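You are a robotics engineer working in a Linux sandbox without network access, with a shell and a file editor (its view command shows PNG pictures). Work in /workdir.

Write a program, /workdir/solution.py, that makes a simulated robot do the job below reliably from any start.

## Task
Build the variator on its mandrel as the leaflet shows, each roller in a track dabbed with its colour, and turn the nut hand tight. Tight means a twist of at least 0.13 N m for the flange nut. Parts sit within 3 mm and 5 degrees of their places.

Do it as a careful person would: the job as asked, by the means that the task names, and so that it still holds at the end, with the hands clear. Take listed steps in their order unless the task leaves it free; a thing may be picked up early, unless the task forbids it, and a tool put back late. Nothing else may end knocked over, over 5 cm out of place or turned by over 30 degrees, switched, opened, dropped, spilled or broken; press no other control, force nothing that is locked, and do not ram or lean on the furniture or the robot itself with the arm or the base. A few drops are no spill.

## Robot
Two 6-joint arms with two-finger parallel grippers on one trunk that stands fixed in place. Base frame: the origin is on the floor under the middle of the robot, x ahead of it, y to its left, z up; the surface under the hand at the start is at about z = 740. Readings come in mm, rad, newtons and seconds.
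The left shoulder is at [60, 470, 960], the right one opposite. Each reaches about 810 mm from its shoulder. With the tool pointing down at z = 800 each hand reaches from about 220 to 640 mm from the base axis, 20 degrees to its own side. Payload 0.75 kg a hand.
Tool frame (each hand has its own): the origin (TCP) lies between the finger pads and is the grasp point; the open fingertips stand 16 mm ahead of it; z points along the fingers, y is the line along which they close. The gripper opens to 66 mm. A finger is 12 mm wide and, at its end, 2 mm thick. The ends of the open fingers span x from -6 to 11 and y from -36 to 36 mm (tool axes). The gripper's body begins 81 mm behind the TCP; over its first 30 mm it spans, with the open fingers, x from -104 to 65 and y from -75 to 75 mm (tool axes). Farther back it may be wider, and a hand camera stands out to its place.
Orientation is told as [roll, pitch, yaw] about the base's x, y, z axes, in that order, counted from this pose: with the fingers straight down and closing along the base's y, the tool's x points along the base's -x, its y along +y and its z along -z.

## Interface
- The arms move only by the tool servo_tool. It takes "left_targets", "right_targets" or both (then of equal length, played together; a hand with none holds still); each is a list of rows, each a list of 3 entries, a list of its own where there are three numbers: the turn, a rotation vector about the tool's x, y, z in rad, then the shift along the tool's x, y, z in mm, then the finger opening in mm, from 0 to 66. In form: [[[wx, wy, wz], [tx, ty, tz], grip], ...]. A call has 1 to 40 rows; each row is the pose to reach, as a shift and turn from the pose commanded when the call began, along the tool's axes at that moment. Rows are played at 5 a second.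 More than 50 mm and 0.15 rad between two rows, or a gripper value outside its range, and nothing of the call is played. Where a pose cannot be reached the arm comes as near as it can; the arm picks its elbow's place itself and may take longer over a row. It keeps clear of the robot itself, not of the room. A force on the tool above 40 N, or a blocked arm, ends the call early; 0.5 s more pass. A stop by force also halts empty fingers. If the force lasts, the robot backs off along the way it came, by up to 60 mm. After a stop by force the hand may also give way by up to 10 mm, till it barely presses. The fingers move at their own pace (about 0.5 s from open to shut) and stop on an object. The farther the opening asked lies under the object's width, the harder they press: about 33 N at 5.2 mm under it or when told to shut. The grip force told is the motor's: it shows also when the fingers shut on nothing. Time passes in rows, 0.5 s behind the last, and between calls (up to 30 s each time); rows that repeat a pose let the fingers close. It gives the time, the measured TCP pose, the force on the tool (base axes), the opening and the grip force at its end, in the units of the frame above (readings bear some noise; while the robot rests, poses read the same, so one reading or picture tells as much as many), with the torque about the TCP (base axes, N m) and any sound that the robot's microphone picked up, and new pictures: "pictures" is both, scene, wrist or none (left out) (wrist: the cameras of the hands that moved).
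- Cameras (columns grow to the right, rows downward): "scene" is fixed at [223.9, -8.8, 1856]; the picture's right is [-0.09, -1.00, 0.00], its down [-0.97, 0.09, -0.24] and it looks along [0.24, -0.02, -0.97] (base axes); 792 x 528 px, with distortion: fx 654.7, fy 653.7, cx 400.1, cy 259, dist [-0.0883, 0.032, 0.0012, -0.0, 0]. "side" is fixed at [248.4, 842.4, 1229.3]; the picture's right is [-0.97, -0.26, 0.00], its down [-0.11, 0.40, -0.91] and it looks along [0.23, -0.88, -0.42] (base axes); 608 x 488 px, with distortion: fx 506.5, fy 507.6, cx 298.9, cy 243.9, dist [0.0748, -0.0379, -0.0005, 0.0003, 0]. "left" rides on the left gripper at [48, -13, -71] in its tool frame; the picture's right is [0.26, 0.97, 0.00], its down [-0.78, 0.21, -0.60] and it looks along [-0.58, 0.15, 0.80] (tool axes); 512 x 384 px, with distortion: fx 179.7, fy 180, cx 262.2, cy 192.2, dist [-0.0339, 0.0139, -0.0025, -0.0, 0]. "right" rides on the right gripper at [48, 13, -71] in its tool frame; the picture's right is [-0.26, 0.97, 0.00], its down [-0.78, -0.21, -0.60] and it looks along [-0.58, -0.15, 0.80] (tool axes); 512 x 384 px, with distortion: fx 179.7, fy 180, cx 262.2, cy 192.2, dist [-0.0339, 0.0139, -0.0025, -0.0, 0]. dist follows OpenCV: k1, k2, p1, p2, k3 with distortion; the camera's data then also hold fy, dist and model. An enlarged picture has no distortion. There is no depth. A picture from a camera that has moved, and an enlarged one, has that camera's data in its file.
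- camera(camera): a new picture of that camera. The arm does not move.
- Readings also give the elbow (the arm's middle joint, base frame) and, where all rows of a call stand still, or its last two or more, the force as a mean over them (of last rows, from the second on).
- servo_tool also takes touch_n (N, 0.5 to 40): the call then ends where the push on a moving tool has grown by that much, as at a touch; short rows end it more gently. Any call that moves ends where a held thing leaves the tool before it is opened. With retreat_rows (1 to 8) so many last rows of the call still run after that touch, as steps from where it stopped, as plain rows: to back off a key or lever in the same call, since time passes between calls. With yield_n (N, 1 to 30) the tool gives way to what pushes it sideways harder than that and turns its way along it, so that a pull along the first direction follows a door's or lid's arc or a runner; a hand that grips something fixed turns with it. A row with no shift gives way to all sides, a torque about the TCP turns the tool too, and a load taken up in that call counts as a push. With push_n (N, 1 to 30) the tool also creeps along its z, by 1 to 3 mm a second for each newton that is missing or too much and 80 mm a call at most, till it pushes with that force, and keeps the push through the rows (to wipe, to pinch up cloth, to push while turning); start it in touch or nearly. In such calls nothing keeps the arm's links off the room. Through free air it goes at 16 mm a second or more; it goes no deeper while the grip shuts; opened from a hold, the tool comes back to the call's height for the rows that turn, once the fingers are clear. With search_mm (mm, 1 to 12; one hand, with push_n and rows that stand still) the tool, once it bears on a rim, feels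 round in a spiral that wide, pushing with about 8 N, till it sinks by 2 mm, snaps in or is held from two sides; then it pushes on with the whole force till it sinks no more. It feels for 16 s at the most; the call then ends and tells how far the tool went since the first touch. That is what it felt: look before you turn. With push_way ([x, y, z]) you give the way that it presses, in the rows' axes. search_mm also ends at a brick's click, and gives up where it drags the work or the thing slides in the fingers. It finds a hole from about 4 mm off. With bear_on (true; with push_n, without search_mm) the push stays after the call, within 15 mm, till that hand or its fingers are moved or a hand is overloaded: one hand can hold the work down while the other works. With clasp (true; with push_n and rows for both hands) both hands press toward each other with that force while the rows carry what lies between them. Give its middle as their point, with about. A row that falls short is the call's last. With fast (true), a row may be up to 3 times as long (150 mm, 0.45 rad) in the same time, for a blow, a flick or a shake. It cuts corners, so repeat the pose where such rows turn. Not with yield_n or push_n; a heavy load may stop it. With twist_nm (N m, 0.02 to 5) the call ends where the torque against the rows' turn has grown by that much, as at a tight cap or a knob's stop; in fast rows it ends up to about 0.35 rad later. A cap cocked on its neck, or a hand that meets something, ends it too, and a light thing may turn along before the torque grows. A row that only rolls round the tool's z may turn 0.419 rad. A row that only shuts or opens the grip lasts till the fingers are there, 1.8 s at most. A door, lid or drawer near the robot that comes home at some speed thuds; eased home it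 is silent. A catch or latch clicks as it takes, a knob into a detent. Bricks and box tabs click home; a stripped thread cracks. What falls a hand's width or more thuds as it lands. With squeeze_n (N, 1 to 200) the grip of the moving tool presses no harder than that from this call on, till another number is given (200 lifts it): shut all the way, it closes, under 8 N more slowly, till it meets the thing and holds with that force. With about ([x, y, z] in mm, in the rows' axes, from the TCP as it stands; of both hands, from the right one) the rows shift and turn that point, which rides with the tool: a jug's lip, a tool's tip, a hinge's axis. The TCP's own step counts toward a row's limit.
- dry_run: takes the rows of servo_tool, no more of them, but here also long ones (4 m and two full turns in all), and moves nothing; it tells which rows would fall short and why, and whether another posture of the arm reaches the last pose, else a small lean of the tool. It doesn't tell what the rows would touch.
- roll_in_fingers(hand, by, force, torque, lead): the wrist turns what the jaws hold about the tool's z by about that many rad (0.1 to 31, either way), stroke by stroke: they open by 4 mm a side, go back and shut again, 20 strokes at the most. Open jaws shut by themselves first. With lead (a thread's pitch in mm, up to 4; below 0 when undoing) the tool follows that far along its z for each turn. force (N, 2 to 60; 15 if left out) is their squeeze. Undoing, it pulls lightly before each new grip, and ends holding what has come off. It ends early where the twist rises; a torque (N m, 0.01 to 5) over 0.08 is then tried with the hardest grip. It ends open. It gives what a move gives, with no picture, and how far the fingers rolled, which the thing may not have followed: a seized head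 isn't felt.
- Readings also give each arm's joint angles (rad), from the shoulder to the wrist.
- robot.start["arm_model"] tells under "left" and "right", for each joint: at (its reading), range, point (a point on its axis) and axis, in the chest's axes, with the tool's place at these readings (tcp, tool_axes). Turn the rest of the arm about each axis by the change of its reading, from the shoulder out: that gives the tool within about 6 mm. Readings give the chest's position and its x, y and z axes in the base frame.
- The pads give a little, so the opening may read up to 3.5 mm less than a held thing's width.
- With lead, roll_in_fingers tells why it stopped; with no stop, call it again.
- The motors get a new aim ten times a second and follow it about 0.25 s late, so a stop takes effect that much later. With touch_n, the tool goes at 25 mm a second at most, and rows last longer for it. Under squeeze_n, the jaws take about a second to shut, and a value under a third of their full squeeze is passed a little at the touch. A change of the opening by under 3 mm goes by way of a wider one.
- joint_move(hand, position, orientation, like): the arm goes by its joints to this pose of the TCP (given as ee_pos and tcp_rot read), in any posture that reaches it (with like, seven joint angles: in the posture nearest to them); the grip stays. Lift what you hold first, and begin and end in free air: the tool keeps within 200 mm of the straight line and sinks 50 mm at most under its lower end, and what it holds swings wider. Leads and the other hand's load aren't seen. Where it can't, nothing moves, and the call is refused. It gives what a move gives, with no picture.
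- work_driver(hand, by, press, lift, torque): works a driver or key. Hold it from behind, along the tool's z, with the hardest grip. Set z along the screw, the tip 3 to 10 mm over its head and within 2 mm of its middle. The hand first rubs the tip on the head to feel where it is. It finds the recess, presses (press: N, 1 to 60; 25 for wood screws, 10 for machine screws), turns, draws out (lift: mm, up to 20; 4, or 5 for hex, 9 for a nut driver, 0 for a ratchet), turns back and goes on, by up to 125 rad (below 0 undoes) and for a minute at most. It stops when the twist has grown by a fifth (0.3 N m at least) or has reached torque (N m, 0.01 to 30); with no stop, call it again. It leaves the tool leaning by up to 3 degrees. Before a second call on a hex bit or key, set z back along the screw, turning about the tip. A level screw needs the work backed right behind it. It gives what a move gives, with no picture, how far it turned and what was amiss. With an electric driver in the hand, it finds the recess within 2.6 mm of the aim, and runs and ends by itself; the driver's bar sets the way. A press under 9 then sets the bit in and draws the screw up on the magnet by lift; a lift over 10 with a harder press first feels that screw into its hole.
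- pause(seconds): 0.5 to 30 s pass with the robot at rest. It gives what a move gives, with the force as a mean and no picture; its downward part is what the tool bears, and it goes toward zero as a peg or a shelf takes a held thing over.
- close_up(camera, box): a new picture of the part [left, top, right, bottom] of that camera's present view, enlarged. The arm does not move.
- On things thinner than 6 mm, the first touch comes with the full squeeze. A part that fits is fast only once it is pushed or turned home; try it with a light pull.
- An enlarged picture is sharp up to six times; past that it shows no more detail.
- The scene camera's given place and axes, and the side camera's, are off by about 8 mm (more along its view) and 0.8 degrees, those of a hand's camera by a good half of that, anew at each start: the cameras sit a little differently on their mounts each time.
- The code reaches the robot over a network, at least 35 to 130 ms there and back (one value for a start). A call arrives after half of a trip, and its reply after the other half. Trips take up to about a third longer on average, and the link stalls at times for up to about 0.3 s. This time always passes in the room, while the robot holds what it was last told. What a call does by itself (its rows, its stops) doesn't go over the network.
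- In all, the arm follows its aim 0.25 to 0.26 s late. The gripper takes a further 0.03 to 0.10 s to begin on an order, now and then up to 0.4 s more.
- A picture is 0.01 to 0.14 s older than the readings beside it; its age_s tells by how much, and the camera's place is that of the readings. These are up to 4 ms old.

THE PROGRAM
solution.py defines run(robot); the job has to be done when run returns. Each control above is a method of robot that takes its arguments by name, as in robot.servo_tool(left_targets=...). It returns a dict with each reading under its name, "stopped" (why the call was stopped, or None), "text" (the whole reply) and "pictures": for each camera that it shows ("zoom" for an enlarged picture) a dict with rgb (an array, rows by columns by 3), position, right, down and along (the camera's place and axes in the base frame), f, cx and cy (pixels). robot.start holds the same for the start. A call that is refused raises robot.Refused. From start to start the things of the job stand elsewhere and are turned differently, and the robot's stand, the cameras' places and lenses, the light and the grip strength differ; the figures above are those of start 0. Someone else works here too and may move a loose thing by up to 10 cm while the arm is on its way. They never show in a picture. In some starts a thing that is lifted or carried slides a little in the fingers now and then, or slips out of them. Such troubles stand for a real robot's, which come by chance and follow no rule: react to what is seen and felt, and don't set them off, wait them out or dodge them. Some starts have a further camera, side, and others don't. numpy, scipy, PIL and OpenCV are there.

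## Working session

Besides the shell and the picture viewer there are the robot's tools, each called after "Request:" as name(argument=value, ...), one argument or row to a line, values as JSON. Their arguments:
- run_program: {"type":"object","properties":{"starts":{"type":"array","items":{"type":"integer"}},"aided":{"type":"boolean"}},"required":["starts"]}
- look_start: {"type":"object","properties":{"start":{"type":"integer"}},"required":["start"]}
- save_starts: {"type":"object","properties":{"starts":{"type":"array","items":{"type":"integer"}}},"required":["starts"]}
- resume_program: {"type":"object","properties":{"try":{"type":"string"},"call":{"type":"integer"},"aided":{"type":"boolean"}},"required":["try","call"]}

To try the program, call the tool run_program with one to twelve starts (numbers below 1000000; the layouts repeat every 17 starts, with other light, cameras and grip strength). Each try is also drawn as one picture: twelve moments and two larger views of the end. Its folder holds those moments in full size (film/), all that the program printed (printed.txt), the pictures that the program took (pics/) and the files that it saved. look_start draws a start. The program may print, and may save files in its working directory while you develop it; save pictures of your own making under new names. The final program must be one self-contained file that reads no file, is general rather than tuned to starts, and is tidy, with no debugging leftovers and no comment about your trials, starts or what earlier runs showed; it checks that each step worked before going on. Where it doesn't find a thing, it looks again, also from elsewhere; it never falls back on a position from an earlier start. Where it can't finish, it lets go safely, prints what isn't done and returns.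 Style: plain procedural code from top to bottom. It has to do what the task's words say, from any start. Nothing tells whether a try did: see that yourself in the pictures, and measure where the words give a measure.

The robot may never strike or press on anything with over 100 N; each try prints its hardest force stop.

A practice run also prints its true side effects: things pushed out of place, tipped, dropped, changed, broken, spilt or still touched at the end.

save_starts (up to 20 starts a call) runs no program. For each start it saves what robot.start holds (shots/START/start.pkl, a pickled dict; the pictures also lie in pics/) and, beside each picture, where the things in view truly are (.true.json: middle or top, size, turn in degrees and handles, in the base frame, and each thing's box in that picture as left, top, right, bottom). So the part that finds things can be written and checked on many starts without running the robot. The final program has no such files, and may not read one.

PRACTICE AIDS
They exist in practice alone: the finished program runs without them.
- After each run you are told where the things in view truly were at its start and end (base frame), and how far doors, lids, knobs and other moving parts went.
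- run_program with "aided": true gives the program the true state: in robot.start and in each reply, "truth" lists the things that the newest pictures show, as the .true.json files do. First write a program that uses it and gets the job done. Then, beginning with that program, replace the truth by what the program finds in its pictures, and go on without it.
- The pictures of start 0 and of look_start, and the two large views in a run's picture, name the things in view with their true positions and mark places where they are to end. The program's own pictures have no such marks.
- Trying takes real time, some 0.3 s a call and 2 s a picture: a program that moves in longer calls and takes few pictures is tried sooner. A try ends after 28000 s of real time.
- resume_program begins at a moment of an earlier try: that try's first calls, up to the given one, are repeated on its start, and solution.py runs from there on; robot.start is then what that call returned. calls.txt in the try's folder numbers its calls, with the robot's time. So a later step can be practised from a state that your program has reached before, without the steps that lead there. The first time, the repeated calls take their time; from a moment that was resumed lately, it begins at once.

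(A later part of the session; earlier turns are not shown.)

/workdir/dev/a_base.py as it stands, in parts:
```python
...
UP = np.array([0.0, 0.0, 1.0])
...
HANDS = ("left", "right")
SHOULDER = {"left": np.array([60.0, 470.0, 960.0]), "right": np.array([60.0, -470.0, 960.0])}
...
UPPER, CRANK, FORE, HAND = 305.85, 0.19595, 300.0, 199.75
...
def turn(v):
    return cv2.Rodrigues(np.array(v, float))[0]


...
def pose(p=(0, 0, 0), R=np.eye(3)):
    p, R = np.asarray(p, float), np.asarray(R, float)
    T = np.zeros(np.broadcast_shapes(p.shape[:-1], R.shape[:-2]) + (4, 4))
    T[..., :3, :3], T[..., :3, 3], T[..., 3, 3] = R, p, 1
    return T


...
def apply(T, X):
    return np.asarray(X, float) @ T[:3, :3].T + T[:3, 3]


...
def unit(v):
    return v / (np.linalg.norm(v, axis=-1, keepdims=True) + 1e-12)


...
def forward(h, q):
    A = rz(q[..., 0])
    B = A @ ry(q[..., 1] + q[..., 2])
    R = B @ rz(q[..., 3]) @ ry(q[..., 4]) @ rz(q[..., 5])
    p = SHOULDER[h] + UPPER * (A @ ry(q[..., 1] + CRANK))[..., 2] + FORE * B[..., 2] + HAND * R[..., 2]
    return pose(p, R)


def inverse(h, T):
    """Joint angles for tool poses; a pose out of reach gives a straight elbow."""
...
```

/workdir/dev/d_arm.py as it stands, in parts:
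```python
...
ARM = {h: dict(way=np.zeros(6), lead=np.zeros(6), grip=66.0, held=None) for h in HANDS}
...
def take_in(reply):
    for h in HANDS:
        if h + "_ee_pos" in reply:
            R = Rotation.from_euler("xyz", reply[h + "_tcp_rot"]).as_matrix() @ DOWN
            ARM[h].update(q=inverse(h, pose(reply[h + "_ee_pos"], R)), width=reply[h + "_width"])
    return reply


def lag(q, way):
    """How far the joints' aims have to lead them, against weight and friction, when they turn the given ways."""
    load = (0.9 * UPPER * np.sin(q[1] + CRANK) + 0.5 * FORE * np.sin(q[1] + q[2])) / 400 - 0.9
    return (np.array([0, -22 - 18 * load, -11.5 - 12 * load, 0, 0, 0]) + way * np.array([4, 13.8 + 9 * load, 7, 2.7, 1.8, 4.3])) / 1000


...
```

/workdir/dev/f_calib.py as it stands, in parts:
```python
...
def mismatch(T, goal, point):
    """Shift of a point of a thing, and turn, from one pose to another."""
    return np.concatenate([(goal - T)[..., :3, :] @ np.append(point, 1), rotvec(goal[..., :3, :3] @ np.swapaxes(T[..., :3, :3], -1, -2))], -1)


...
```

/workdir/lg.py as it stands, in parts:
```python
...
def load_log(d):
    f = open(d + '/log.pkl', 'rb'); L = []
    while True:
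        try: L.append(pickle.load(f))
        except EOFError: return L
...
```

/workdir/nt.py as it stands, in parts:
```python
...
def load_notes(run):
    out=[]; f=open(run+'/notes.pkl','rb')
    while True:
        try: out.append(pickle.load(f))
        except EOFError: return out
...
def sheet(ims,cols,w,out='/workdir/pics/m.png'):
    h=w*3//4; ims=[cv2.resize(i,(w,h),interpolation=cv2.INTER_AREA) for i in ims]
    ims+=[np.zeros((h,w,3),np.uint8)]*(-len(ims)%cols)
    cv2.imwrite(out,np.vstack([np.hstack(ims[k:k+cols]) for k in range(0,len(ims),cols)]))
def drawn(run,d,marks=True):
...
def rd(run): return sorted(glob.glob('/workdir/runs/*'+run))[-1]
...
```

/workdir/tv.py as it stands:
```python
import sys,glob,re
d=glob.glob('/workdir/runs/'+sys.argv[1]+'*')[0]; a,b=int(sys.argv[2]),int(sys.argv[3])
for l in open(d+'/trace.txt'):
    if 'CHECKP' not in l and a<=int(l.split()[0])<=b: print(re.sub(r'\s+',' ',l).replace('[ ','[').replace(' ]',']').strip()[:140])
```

View /workdir/pics/m.png

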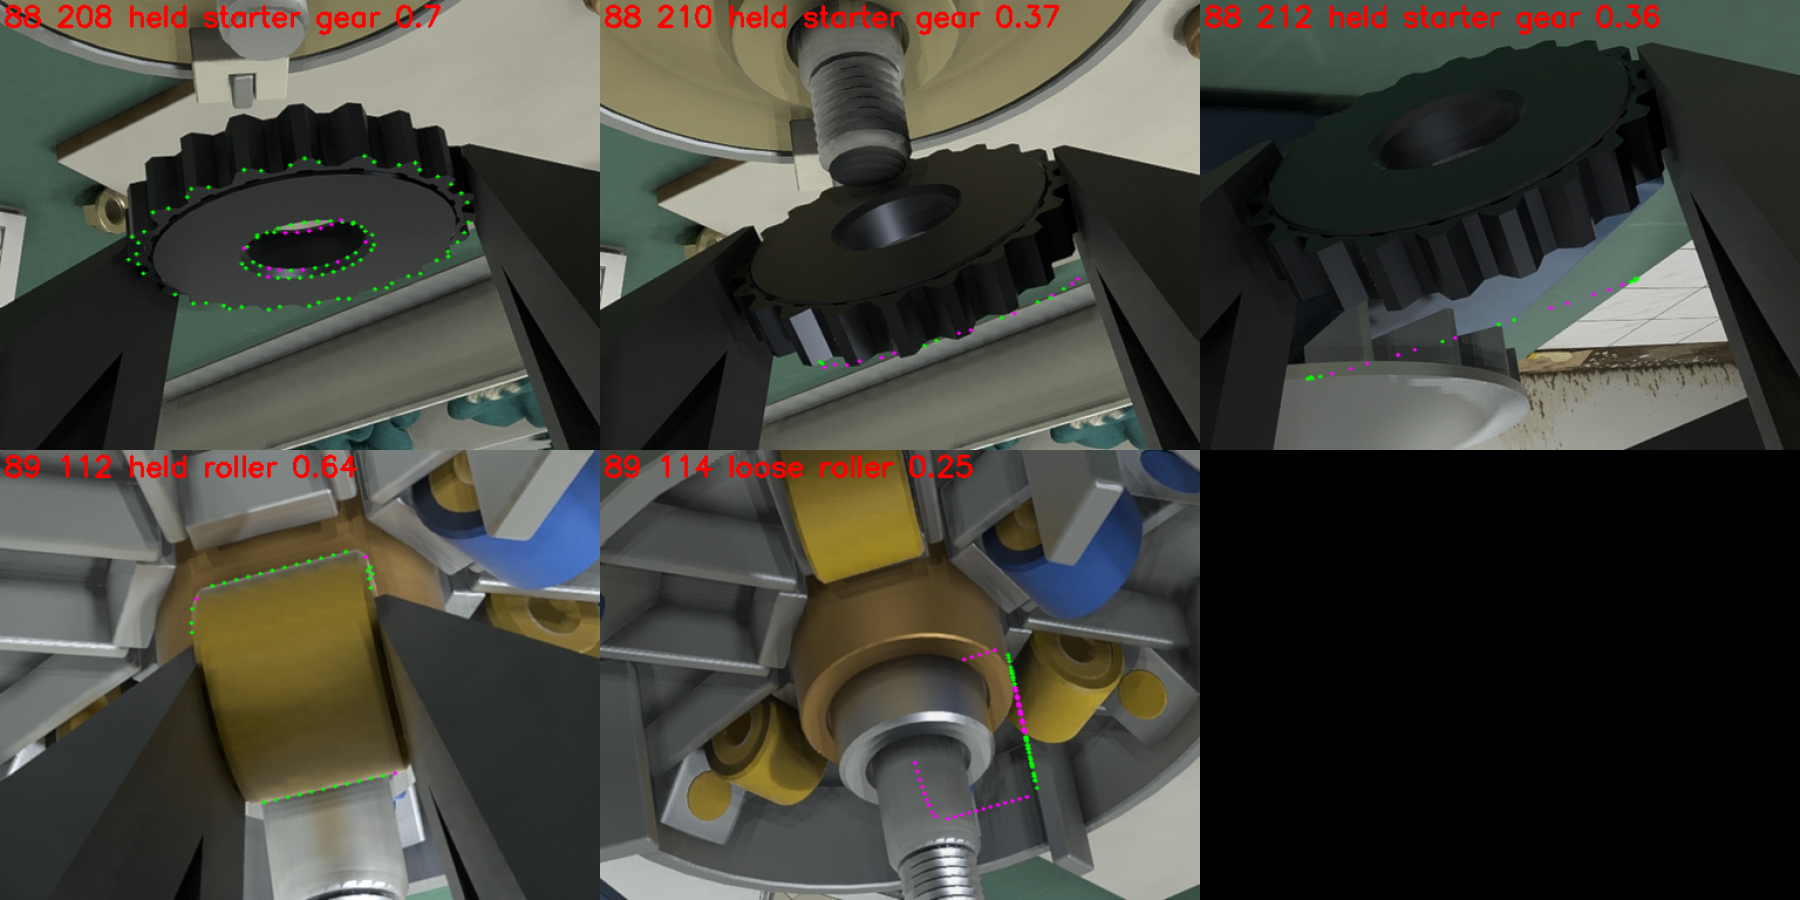

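```bash
cd /workdir; cat > fr.py <<'E'
from nt import *
def jac(h,q):
    T=forward(h,q+1e-5*np.eye(7,6,-1)); m=mismatch(T[0],T[1:],np.zeros(3))/1e-5
    return (m*[1e-3,1e-3,1e-3,1,1,1])   # joints x 6
def calls(run):
    last={}; out=[]
    for d in load_log(run):
        if d['tag']=='close_up': continue
        take_in(d)
        for h in HANDS:
            if h+'_ft_force' not in d: continue
            q=ARM[h]['q']; tau=jac(h,q)@np.r_[d[h+'_ft_force'],d[h+'_wrist_torque']]
            rows=d['args'].get(h+'_targets')
            if rows and h in last:
                q0,t0=last[h]; D=pose(rows[-1][1],turn(rows[-1][0])); c=q0+lag(q0,0)
                out.append(dict(run=run,call=d['call'],h=h,q0=q0,q=q,t0=t0,tau=tau,cmd=inverse(h,forward(h,c)@D)-c,n=len(rows),push='push_n' in d['args'],touch='touch_n' in d['args'],stopped=d['stopped'],F=np.array(d[h+'_ft_force']),way=d['args'].get('push_way'),w=d[h+'_width'],grip=rows[-1][2]))
            last[h]=q,tau
    return out
if __name__=='__main__':
    C=[c for r in sorted(glob.glob('runs/030_*')) for c in calls(r)]
    pickle.dump(C,open('calls.pkl','wb'))
    np.set_printoptions(precision=2,suppress=True,linewidth=170)
    S=[c for c in C if not c['push'] and not c['stopped'] and np.abs(c['cmd']).max()<0.06 and np.abs(c['cmd']).max()>0]
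    e=np.array([c['cmd']-(c['q']-c['q0']) for c in S])*1000; dt=np.array([c['tau']-c['t0'] for c in S])
    for j in range(6):
        k=np.polyfit(dt[:,j],e[:,j],1); r=e[:,j]-np.polyval(k,dt[:,j])
        print(j,len(S),'mrad per Nm',k,'sd e',e[:,j].std().round(2),'resid',r.std().round(2),'robust',(1.48*np.median(np.abs(r))).round(2),'tau pct',np.percentile([c['tau'][j] for c in C],[2,10,30,50,70,90,98]))
E
python3 fr.py
```

```text
0 3599 mrad per Nm [-0.46  0.02] sd e 1.99 resid 1.96 robust 1.18 tau pct [-2.38 -0.75 -0.27 -0.02  0.23  0.76  1.95]
1 3599 mrad per Nm [-0.82 -0.39] sd e 4.01 resid 3.88 robust 2.45 tau pct [-4.62 -2.48 -1.6  -1.01 -0.01  1.46  3.03]
2 3599 mrad per Nm [-0.63  0.63] sd e 5.91 resid 5.8 robust 3.84 tau pct [-3.46 -2.25 -1.37 -0.7   1.    3.12  3.94]
3 3599 mrad per Nm [-2.81 -0.25] sd e 4.49 resid 4.46 robust 2.48 tau pct [-0.42 -0.23 -0.09 -0.    0.09  0.23  0.41]
4 3599 mrad per Nm [-1.76 -0.71] sd e 5.87 resid 5.51 robust 4.71 tau pct [-2.24 -0.93 -0.32 -0.03  0.59  2.46  3.51]
5 3599 mrad per Nm [-8.13  0.21] sd e 4.97 resid 4.94 robust 2.82 tau pct [-0.15 -0.1  -0.05  0.01  0.05  0.09  0.14]
```

```bash
cd /workdir; cat > fr2.py <<'E'
from nt import *
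C=pickle.load(open('calls.pkl','rb')); np.set_printoptions(precision=1,suppress=True,linewidth=170)
rows=[]
for a,c in zip(C,C[1:]):
    if c['push'] and not a['push'] and a['run']==c['run'] and not c['stopped']:
        h=c['h']; P=[4,0,13]; T0,T1=forward(h,c['q0']),forward(h,c['q'])
        d=apply(T1,P)-apply(T0,P); way=forward(h,c['q0']+lag(c['q0'],0))[:3,:3]@c['way']
        dev=d-way*d[2]/way[2]; rad=unit((T0[:3,3]-SHOULDER[h])*[1,1,0]); tan=np.cross(UP,rad)
        rows.append([dev@rad,dev@tan,a['F']@rad,a['F']@tan,a['F'][2],-d[2],c['n'],c['q'][2]-CRANK,np.degrees(np.arccos(-T0[2,2])),c['w'],c['F'][2],*(a['q']-a['q0'])[[0,1,2,4]]*1000])
R=np.array(rows); print(len(R))
for name,k in (('vertical',R[:,8]<12),('tilt',R[:,8]>=12)):
    for lo,hi in ((-30,-9),(-9,-5),(-5,-2),(-2,2),(2,5),(5,30)):
        m=k&(R[:,2]>=lo)&(R[:,2]<hi)
        if m.sum(): print(name,lo,hi,m.sum(),'rad dev mean %.2f sd %.2f | tan %.2f sd %.2f | dq'%(R[m,0].mean(),R[m,0].std(),R[m,1].mean(),R[m,1].std()),R[m,11:].mean(0))
m=np.hypot(R[:,0],R[:,1])>2.2
print(R[m])
E
python3 fr2.py
```

```text
184
vertical -30 -9 2 rad dev mean 1.56 sd 0.26 | tan -0.36 sd 0.11 | dq [-1.1 15.4 -7.8 -4.3]
vertical -5 -2 1 rad dev mean 1.16 sd 0.00 | tan 1.15 sd 0.00 | dq [ 2.   7.6 -3.3 -7.3]
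vertical -2 2 22 rad dev mean -0.19 sd 0.28 | tan 0.13 sd 0.58 | dq [ -0.3   5.4   7.1 -13.5]
vertical 2 5 3 rad dev mean -0.19 sd 0.27 | tan -0.09 sd 0.51 | dq [ -1.3   5.4   8.3 -14. ]
tilt -30 -9 6 rad dev mean 2.66 sd 0.99 | tan -0.25 sd 0.75 | dq [-1.1  8.7 -0.5 -6.3]
tilt -9 -5 9 rad dev mean 1.49 sd 1.18 | tan -0.28 sd 0.87 | dq [ 0.7  5.2  1.8 -9.9]
tilt -5 -2 16 rad dev mean 0.86 sd 1.64 | tan 0.34 sd 1.35 | dq [ 0.6  6.2  1.8 -9.6]
tilt -2 2 79 rad dev mean 0.65 sd 0.89 | tan 0.18 sd 0.58 | dq [ -0.    5.4   5.2 -11.8]
tilt 2 5 44 rad dev mean 0.85 sd 0.81 | tan 0.14 sd 1.14 | dq [  0.3   3.7   8.7 -15.7]
tilt 5 30 2 rad dev mean 1.92 sd 0.46 | tan 0.60 sd 0.21 | dq [  0.6   0.6  14.9 -20.9]
[[  2.    0.9  -3.4   1.    2.7   8.5   5.    0.7  32.5  13.    5.6  -0.3   8.7   0.2  -5.3]
 [  3.   -0.4  -6.   -0.2   2.8   8.8   6.    0.7  30.6  13.3   6.3   0.3   6.1  -2.1  -5.8]
 [ -4.1   4.5  -2.6   0.5   2.5  16.2   5.    0.9  47.5  16.8   4.6  -1.5   1.8   5.8  -4.8]
 [  2.3   0.   -4.9  -0.    1.3   4.3   8.    0.7  36.3  29.5   5.8   0.5   7.   -2.4  -5.6]
 [  3.2   0.2  -0.9  -1.1   0.9   4.8   8.    0.8  40.8  29.4   5.5   0.9   6.4   3.5 -16.9]
 [  2.6  -0.5  -5.5  -0.2   1.6   4.2   8.    0.7  36.   39.2   8.4   0.4   6.2  -0.8  -7.5]
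 [  2.2   0.6  -1.4  -1.    3.5   5.5   4.    1.   28.4  12.8   5.9   1.5  10.2   0.8  -9. ]
 [  1.1  -1.9   1.6  -0.1   4.1   9.9   5.    1.1  28.5  19.8   5.9   0.9   4.6   6.3 -13. ]
 [  3.8   0.3 -15.8   0.5   0.3   4.5   8.    0.8  39.8  40.6   6.6  -0.3  14.3  -5.   -2.1]
 [  3.5   0.5 -13.4   0.7  -0.1   4.3   8.    0.9  22.3  31.    6.7  -1.1   7.9  -2.8  -8. ]
 [  2.4   0.8   5.1   0.3   3.3   5.6   5.    0.8  27.3  12.7   6.7  -0.5   0.5  14.2 -27.7]
 [  2.3  -0.7  -4.1   0.2   2.4   4.3   5.    0.8  32.6  13.    7.1  -0.6   8.2  -1.2 -12.1]
 [  1.7  -1.7   0.5  -0.2   2.3  16.7   8.    1.4  52.9  29.5   6.1  -0.8   8.6   0.7 -10.5]
 [  2.5  -0.2  -0.   -0.1   2.6  10.7   6.    0.7  30.2  12.8   7.5  -0.7   8.1   1.5  -7.8]
 [  1.2  -2.3  -6.4   0.6   1.2  11.    5.    0.9  15.8  16.8   3.2  -0.7   7.6   1.7  -5.2]
 [  2.5  -0.4  -6.9  -0.7   1.6   6.8   7.    0.9  29.7  23.2   9.2   0.4   6.7  -4.6 -13.3]
 [  3.5   0.7  -3.1  -0.1   3.    4.3   7.    1.1  38.3  23.2   7.8   3.9   5.3   1.6 -21.2]
 [  3.6  -1.8 -12.5  -0.7   0.4  10.    5.    0.8  16.8  16.7   3.9  -0.1   3.4   4.7  -7. ]
 [ -0.6   7.    2.2  -1.7   4.6  11.8   5.    1.1  29.1  16.8   3.5   3.6   4.7   6.6  -7.1]]
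```

```bash
cd /workdir; f() { python3 tv.py 030_start$1 $2 $3 | cut -c1-130 | grep -v -e CHECKP -e " work " -e " held " | awk '!/ off /||p{print} {p=/seated/}' | sed 's/; the commanded pose is now the measured one//; s/nylon //'; echo; }; f 87 516 545; f 91 548 556;  f 91 605 632; f 88 120 150; f 88 655 680; f 90 622 645; grep -n -A1 "seated nylon" runs/030_start97/trace.txt
```

```text
517 766 settled [-0.42 0.55 0.23]
518 768 crept to [1.81 1.71 12.3] force [-0.3 -0.9 5.7]
519 769 crept to [1.64 2.41 11.63] force [2.5 1.6 6.2]
520 771 crept to [1.65 2.73 11.45] force [1.3 1.3 7.6]
520 771 left 11.45 lift 4
526 776 settled [0.01 -0.1 -0.73]
527 777 crept to [2.46 0.23 9.04] force [-0.2 0.7 5.9]
528 779 SETBACK a part slipped in the fingers
530 782 PUT slider right True 12. 4 26
532 784 slid [-2.96 -0.06 0.96 0.45 11.82 -0.73] width 16.8
533 784 PUT slider right True 13.92 5 26
535 786 slid [0.02 -0.01 0.09 -0.09 0.21 -0.02] width 16.8
537 787 settled [-1.32 -0.7 -16.87]
540 790 settled [0.79 -0.62 0.46]
543 794 settled [-0.9 -0.24 -0.85]

549 753 MOVE slider right 16.09 1 30
551 758 loose slider v141 0.07
551 758 SETBACK the slider is not where it was
556 770 examine slider v142 [0.1]

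605 815 settled [-0.61 -0.25 -0.29]
606 816 closed 19.3 for 18
608 818 slid [-1.34 0.06 0.08 -3.93 -0.89 -15.12] width 19.3
608 818 PUT slider right True 11.45 4 26
610 824 slid [0.24 0.03 -0.1 0.08 0.74 -0.09] width 19.1
614 827 settled [-1.28 -0.96 -0.84]
617 830 settled [-0.53 -0. 0.9]
618 832 crept to [-0.68 0.78 3.62] force [1.2 2.8 3.1]
619 833 SETBACK a part slipped in the fingers
621 837 PUT slider right True 11.43 4 26
623 838 slid [-0.41 0.02 -0.25 2.96 -0.24 13.03] width 17.2
624 838 PUT slider right True 11.41 4 26
626 840 slid [0.05 0.01 -0.09 0.1 -0.04 0.32] width 17.1
630 843 settled [0.71 0.93 3.49]

122 174 settled [0.47 -0.18 0.74]
123 175 closed 23.2 for 24
125 177 PUT boss left True 10. 0 32
132 187 examine boss v65 [0.54]
134 191 examine2 boss v66 0.61
134 191 MOVE boss left 10. 1 36
136 195 loose boss v67 0.69
136 195 moved [0.5 -0.07 0.03 -0.02 0.18 0.]
139 199 settled [1.22 -0.28 0.91]
140 200 closed 23. for 24
141 202 SETBACK a part slipped in the fingers
147 210 examine boss v68 [0.11]

655 905 crept to [-0.24 -1.77 6.] force [1.9 -2.7 6.7]
656 907 crept to [-0.12 -1.82 5.51] force [0.5 -2.1 6.9]
657 908 crept to [0.13 -1.75 4.94] force [2.3 -5.2 7.1]
658 909 crept to [0.27 -1.65 4.97] force [0.6 -3.8 7.2]
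658 909 left 4.97 lift 5
662 912 seated slider v195 0.69
662 912 off [-0.34 -1.82 6.51 0.47 0. 4.24]
666 920 seated slider v197 0.51
666 920 off [-0.54 -1.92 7.26 -3.89 3.46 4.19]
669 924 seated slider v199 0.61
669 924 off [0.87 -1.01 7.01 3.62 -4.31 3.53]
669 924 SETBACK the slider is not in its seat
671 927 MOVE slider left 11.38 1 30
673 934 loose slider v200 0.66
673 934 moved [0.48 0.05 1.58 -0.09 -0.95 0.32]
676 937 settled [0.2 0.31 -0.91]
677 939 closed 17. for 18
679 940 slid [-1.16 0.22 1.79 1.94 1.74 0.28] width 17.
679 940 PUT slider left True 10.57 1 26

622 877 seated slider v154 0.71
622 877 off [0.81 1.38 1.46 -1.05 0.01 -0.21]
622 877 MOVE starter gear right 14.28 1 53.7
624 883 loose starter gear v155 0.78
624 883 moved [-0.09 0.24 0.06 0.02 0.03 0.25]
627 886 settled [-0.5 0.36 -0.39]
628 888 closed 39. for 41.7
630 889 slid [-0.21 -0.22 -0.32 0.27 0.01 -0.17] width 39.
630 889 PUT starter gear right True 12.39 0 49.7
637 900 examine starter gear v157 [0.72]
637 900 MOVE starter gear right 13.42 1 53.7
640 911 loose starter gear v158 0.61
640 911 moved [-0. 0.42 -0. -0.05 -0.11 -0.26]
643 915 settled [0.44 1.07 1.65]

372: 435   607 seated nylon slider v128 0.36
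373- 435   607   off [ 1.02  2.19  0.93 -0.01  0.09  1.33]
--
380: 439   612 seated nylon slider v130 0.36
381- 439   612   off [ -1.59  -0.79   6.     3.66 -17.01   1.34]
--
388: 443   622 seated nylon slider v132 0.52
389- 443   622   off [ 0.19 -0.42  2.01  0.47 -1.43  0.12]
--
430: 485   688 seated nylon slider v141 0.8
431- 485   688   off [ 1.19  0.02  2.01  0.55 -0.82  0.84]
--
476: 529   766 seated nylon slider v150 0.78
477- 529   766   off [-0.39  0.46  2.4  -0.44 -0.49  0.92]
```

```bash
cd /workdir; python3 - <<'E'
from nt import *
r=rd('030_start97')
N=load_notes(r)
ims=[drawn(r,d) for d in N if d['n'] in (128,130,132) and 'seated' in d['tag']]
ims+=[drawn(r,d) for d in N if d['n'] in (140,149,159) and 'plate' in d['tag']]
r=rd('030_start88')
ims+=[drawn(r,d) for d in load_notes(r) if d['n'] in (195,197,200)]
print(len(ims))
sheet(ims,3,600)
E
python3 tv.py 030_start97 420 435 | cut -c1-130
```

```text
9
421 592 held nylon slider v125 0.66
421 592 slid [0.18 0.02 -0.08 -0.23 0.48 0.18] width 16.7
422 592 work mandrel v126 0.72
422 592 off [0.01 0.15 0.12 -0.01 0. -0.17]
422 592 work sliding pulley face v126 0.68
422 592 off [-0.47 0.24 0.05 0.03 0.39 0.44]
422 592 work ramp plate v126 0.66
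422 592 off [-0.11 0.47 0.03 0.11 -0.31 0.17]
425 595 settled [-0.63 0.72 -2.01]
428 599 settled [0.14 0.25 -1.19]
429 600 crept to [3.69 2.41 9.28] force [1.9 1.3 3.9]
430 602 crept to [3.79 2.65 4.74] force [3.7 7.9 9.4]
431 603 crept to [3.72 2.81 4.84] force [2.6 5.9 7.8]
431 603 left 4.84 lift 4
434 607 work mandrel v127 0.7
434 607 off [0.26 -0.32 0.08 -0.01 -0. -0.01]
434 607 work sliding pulley face v127 0.66
434 607 off [-0.43 0.28 -0.05 0.12 0.12 -2.84]
434 607 work ramp plate v127 0.66
434 607 off [0.18 0.02 -0.28 -0.17 0.25 -4.59]
435 607 seated nylon slider v128 0.36
435 607 off [1.02 2.19 0.93 -0.01 0.09 1.33]
```

View /workdir/pics/m.png

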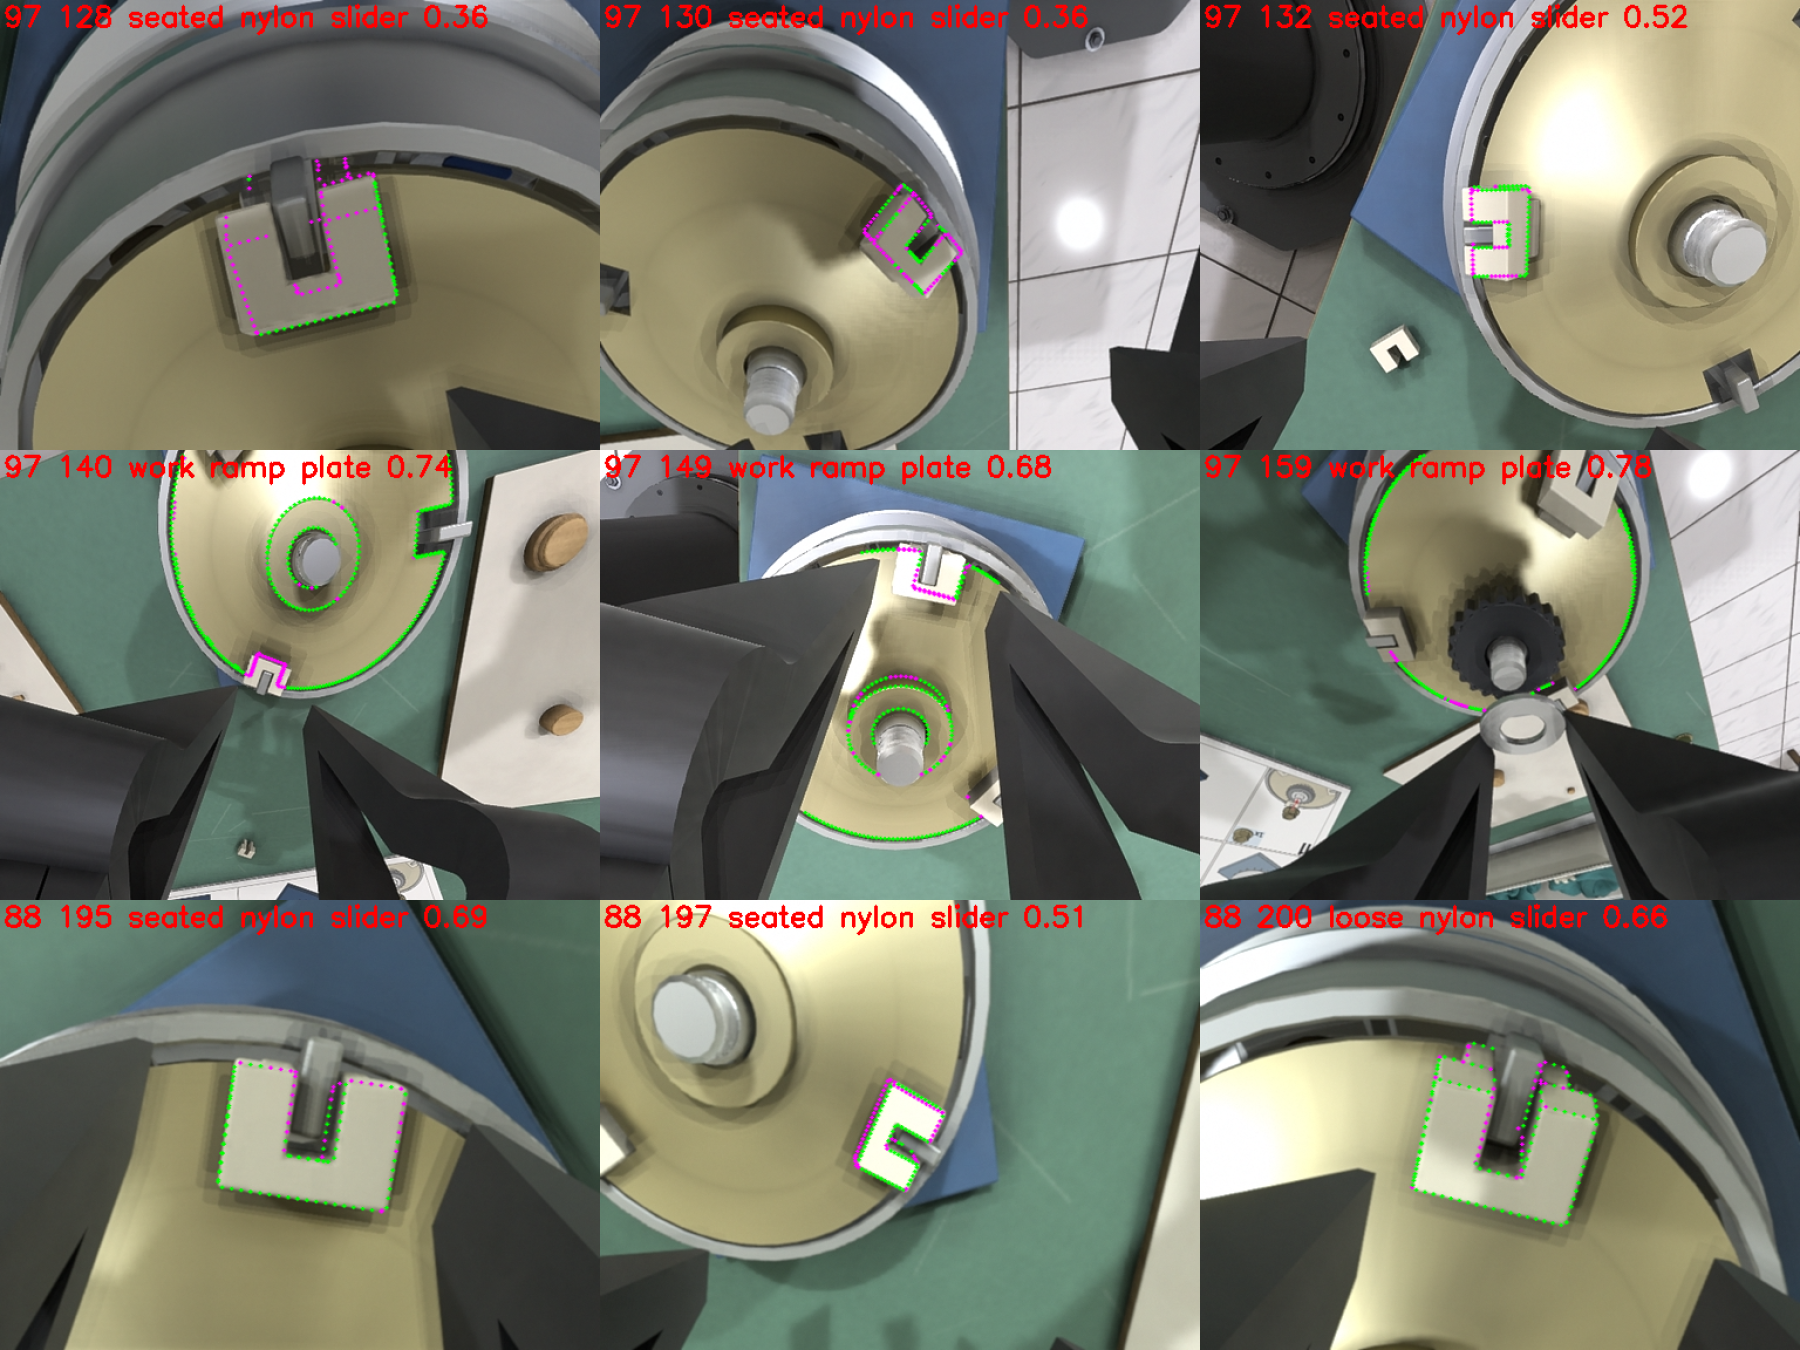

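```bash
cd /workdir; wc -l dev/*.py; cat build.py; cat sub.py
```

```text
    87 dev/a_base.py
    97 dev/b_shape.py
   193 dev/c_fit.py
    85 dev/d_arm.py
   112 dev/e_parts.py
   120 dev/e_world.py
   132 dev/f_calib.py
   182 dev/g_move.py
   135 dev/g_survey.py
   175 dev/h_find.py
   230 dev/h_plan.py
   289 dev/i_do.py
   192 dev/j_job.py
    20 dev/k_run.py
    76 dev/z_log.py
  2125 total
import sys,os
F=['a_base','b_shape','c_fit','e_parts','e_world','d_arm','f_calib','g_move','g_survey','h_find','h_plan','i_do','j_job']
final='final' in sys.argv
s=''.join(open(f'/workdir/dev/{f}.py').read() for f in F+([] if final else ['z_log'])+['k_run'] if os.path.exists(f'/workdir/dev/{f}.py'))
if final: s=''.join(l for l in s.splitlines(True) if not l.rstrip().endswith('#D'))
for a in sys.argv[1:]:
    if a.endswith('.py'): s+='\n\n'+open(a).read()
open('/workdir/solution.py','w').write(s)
compile(s,'solution.py','exec'); print(len(s.splitlines()),'lines')
def sub(f,a,b,n=1):
    f='/workdir/dev/'+f+'.py' if '.' not in f else f
    s=open(f).read(); assert s.count(a)>=1,(f,a); assert n!=1 or s.count(a)==1,('many',f,a); open(f,'w').write(s.replace(a,b))

def cut(f,a,b,new):
    f='/workdir/dev/'+f+'.py'; s=open(f).read(); i=s.index(a); j=s.index(b,i) if b else len(s); open(f,'w').write(s[:i]+new+s[j:])
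```

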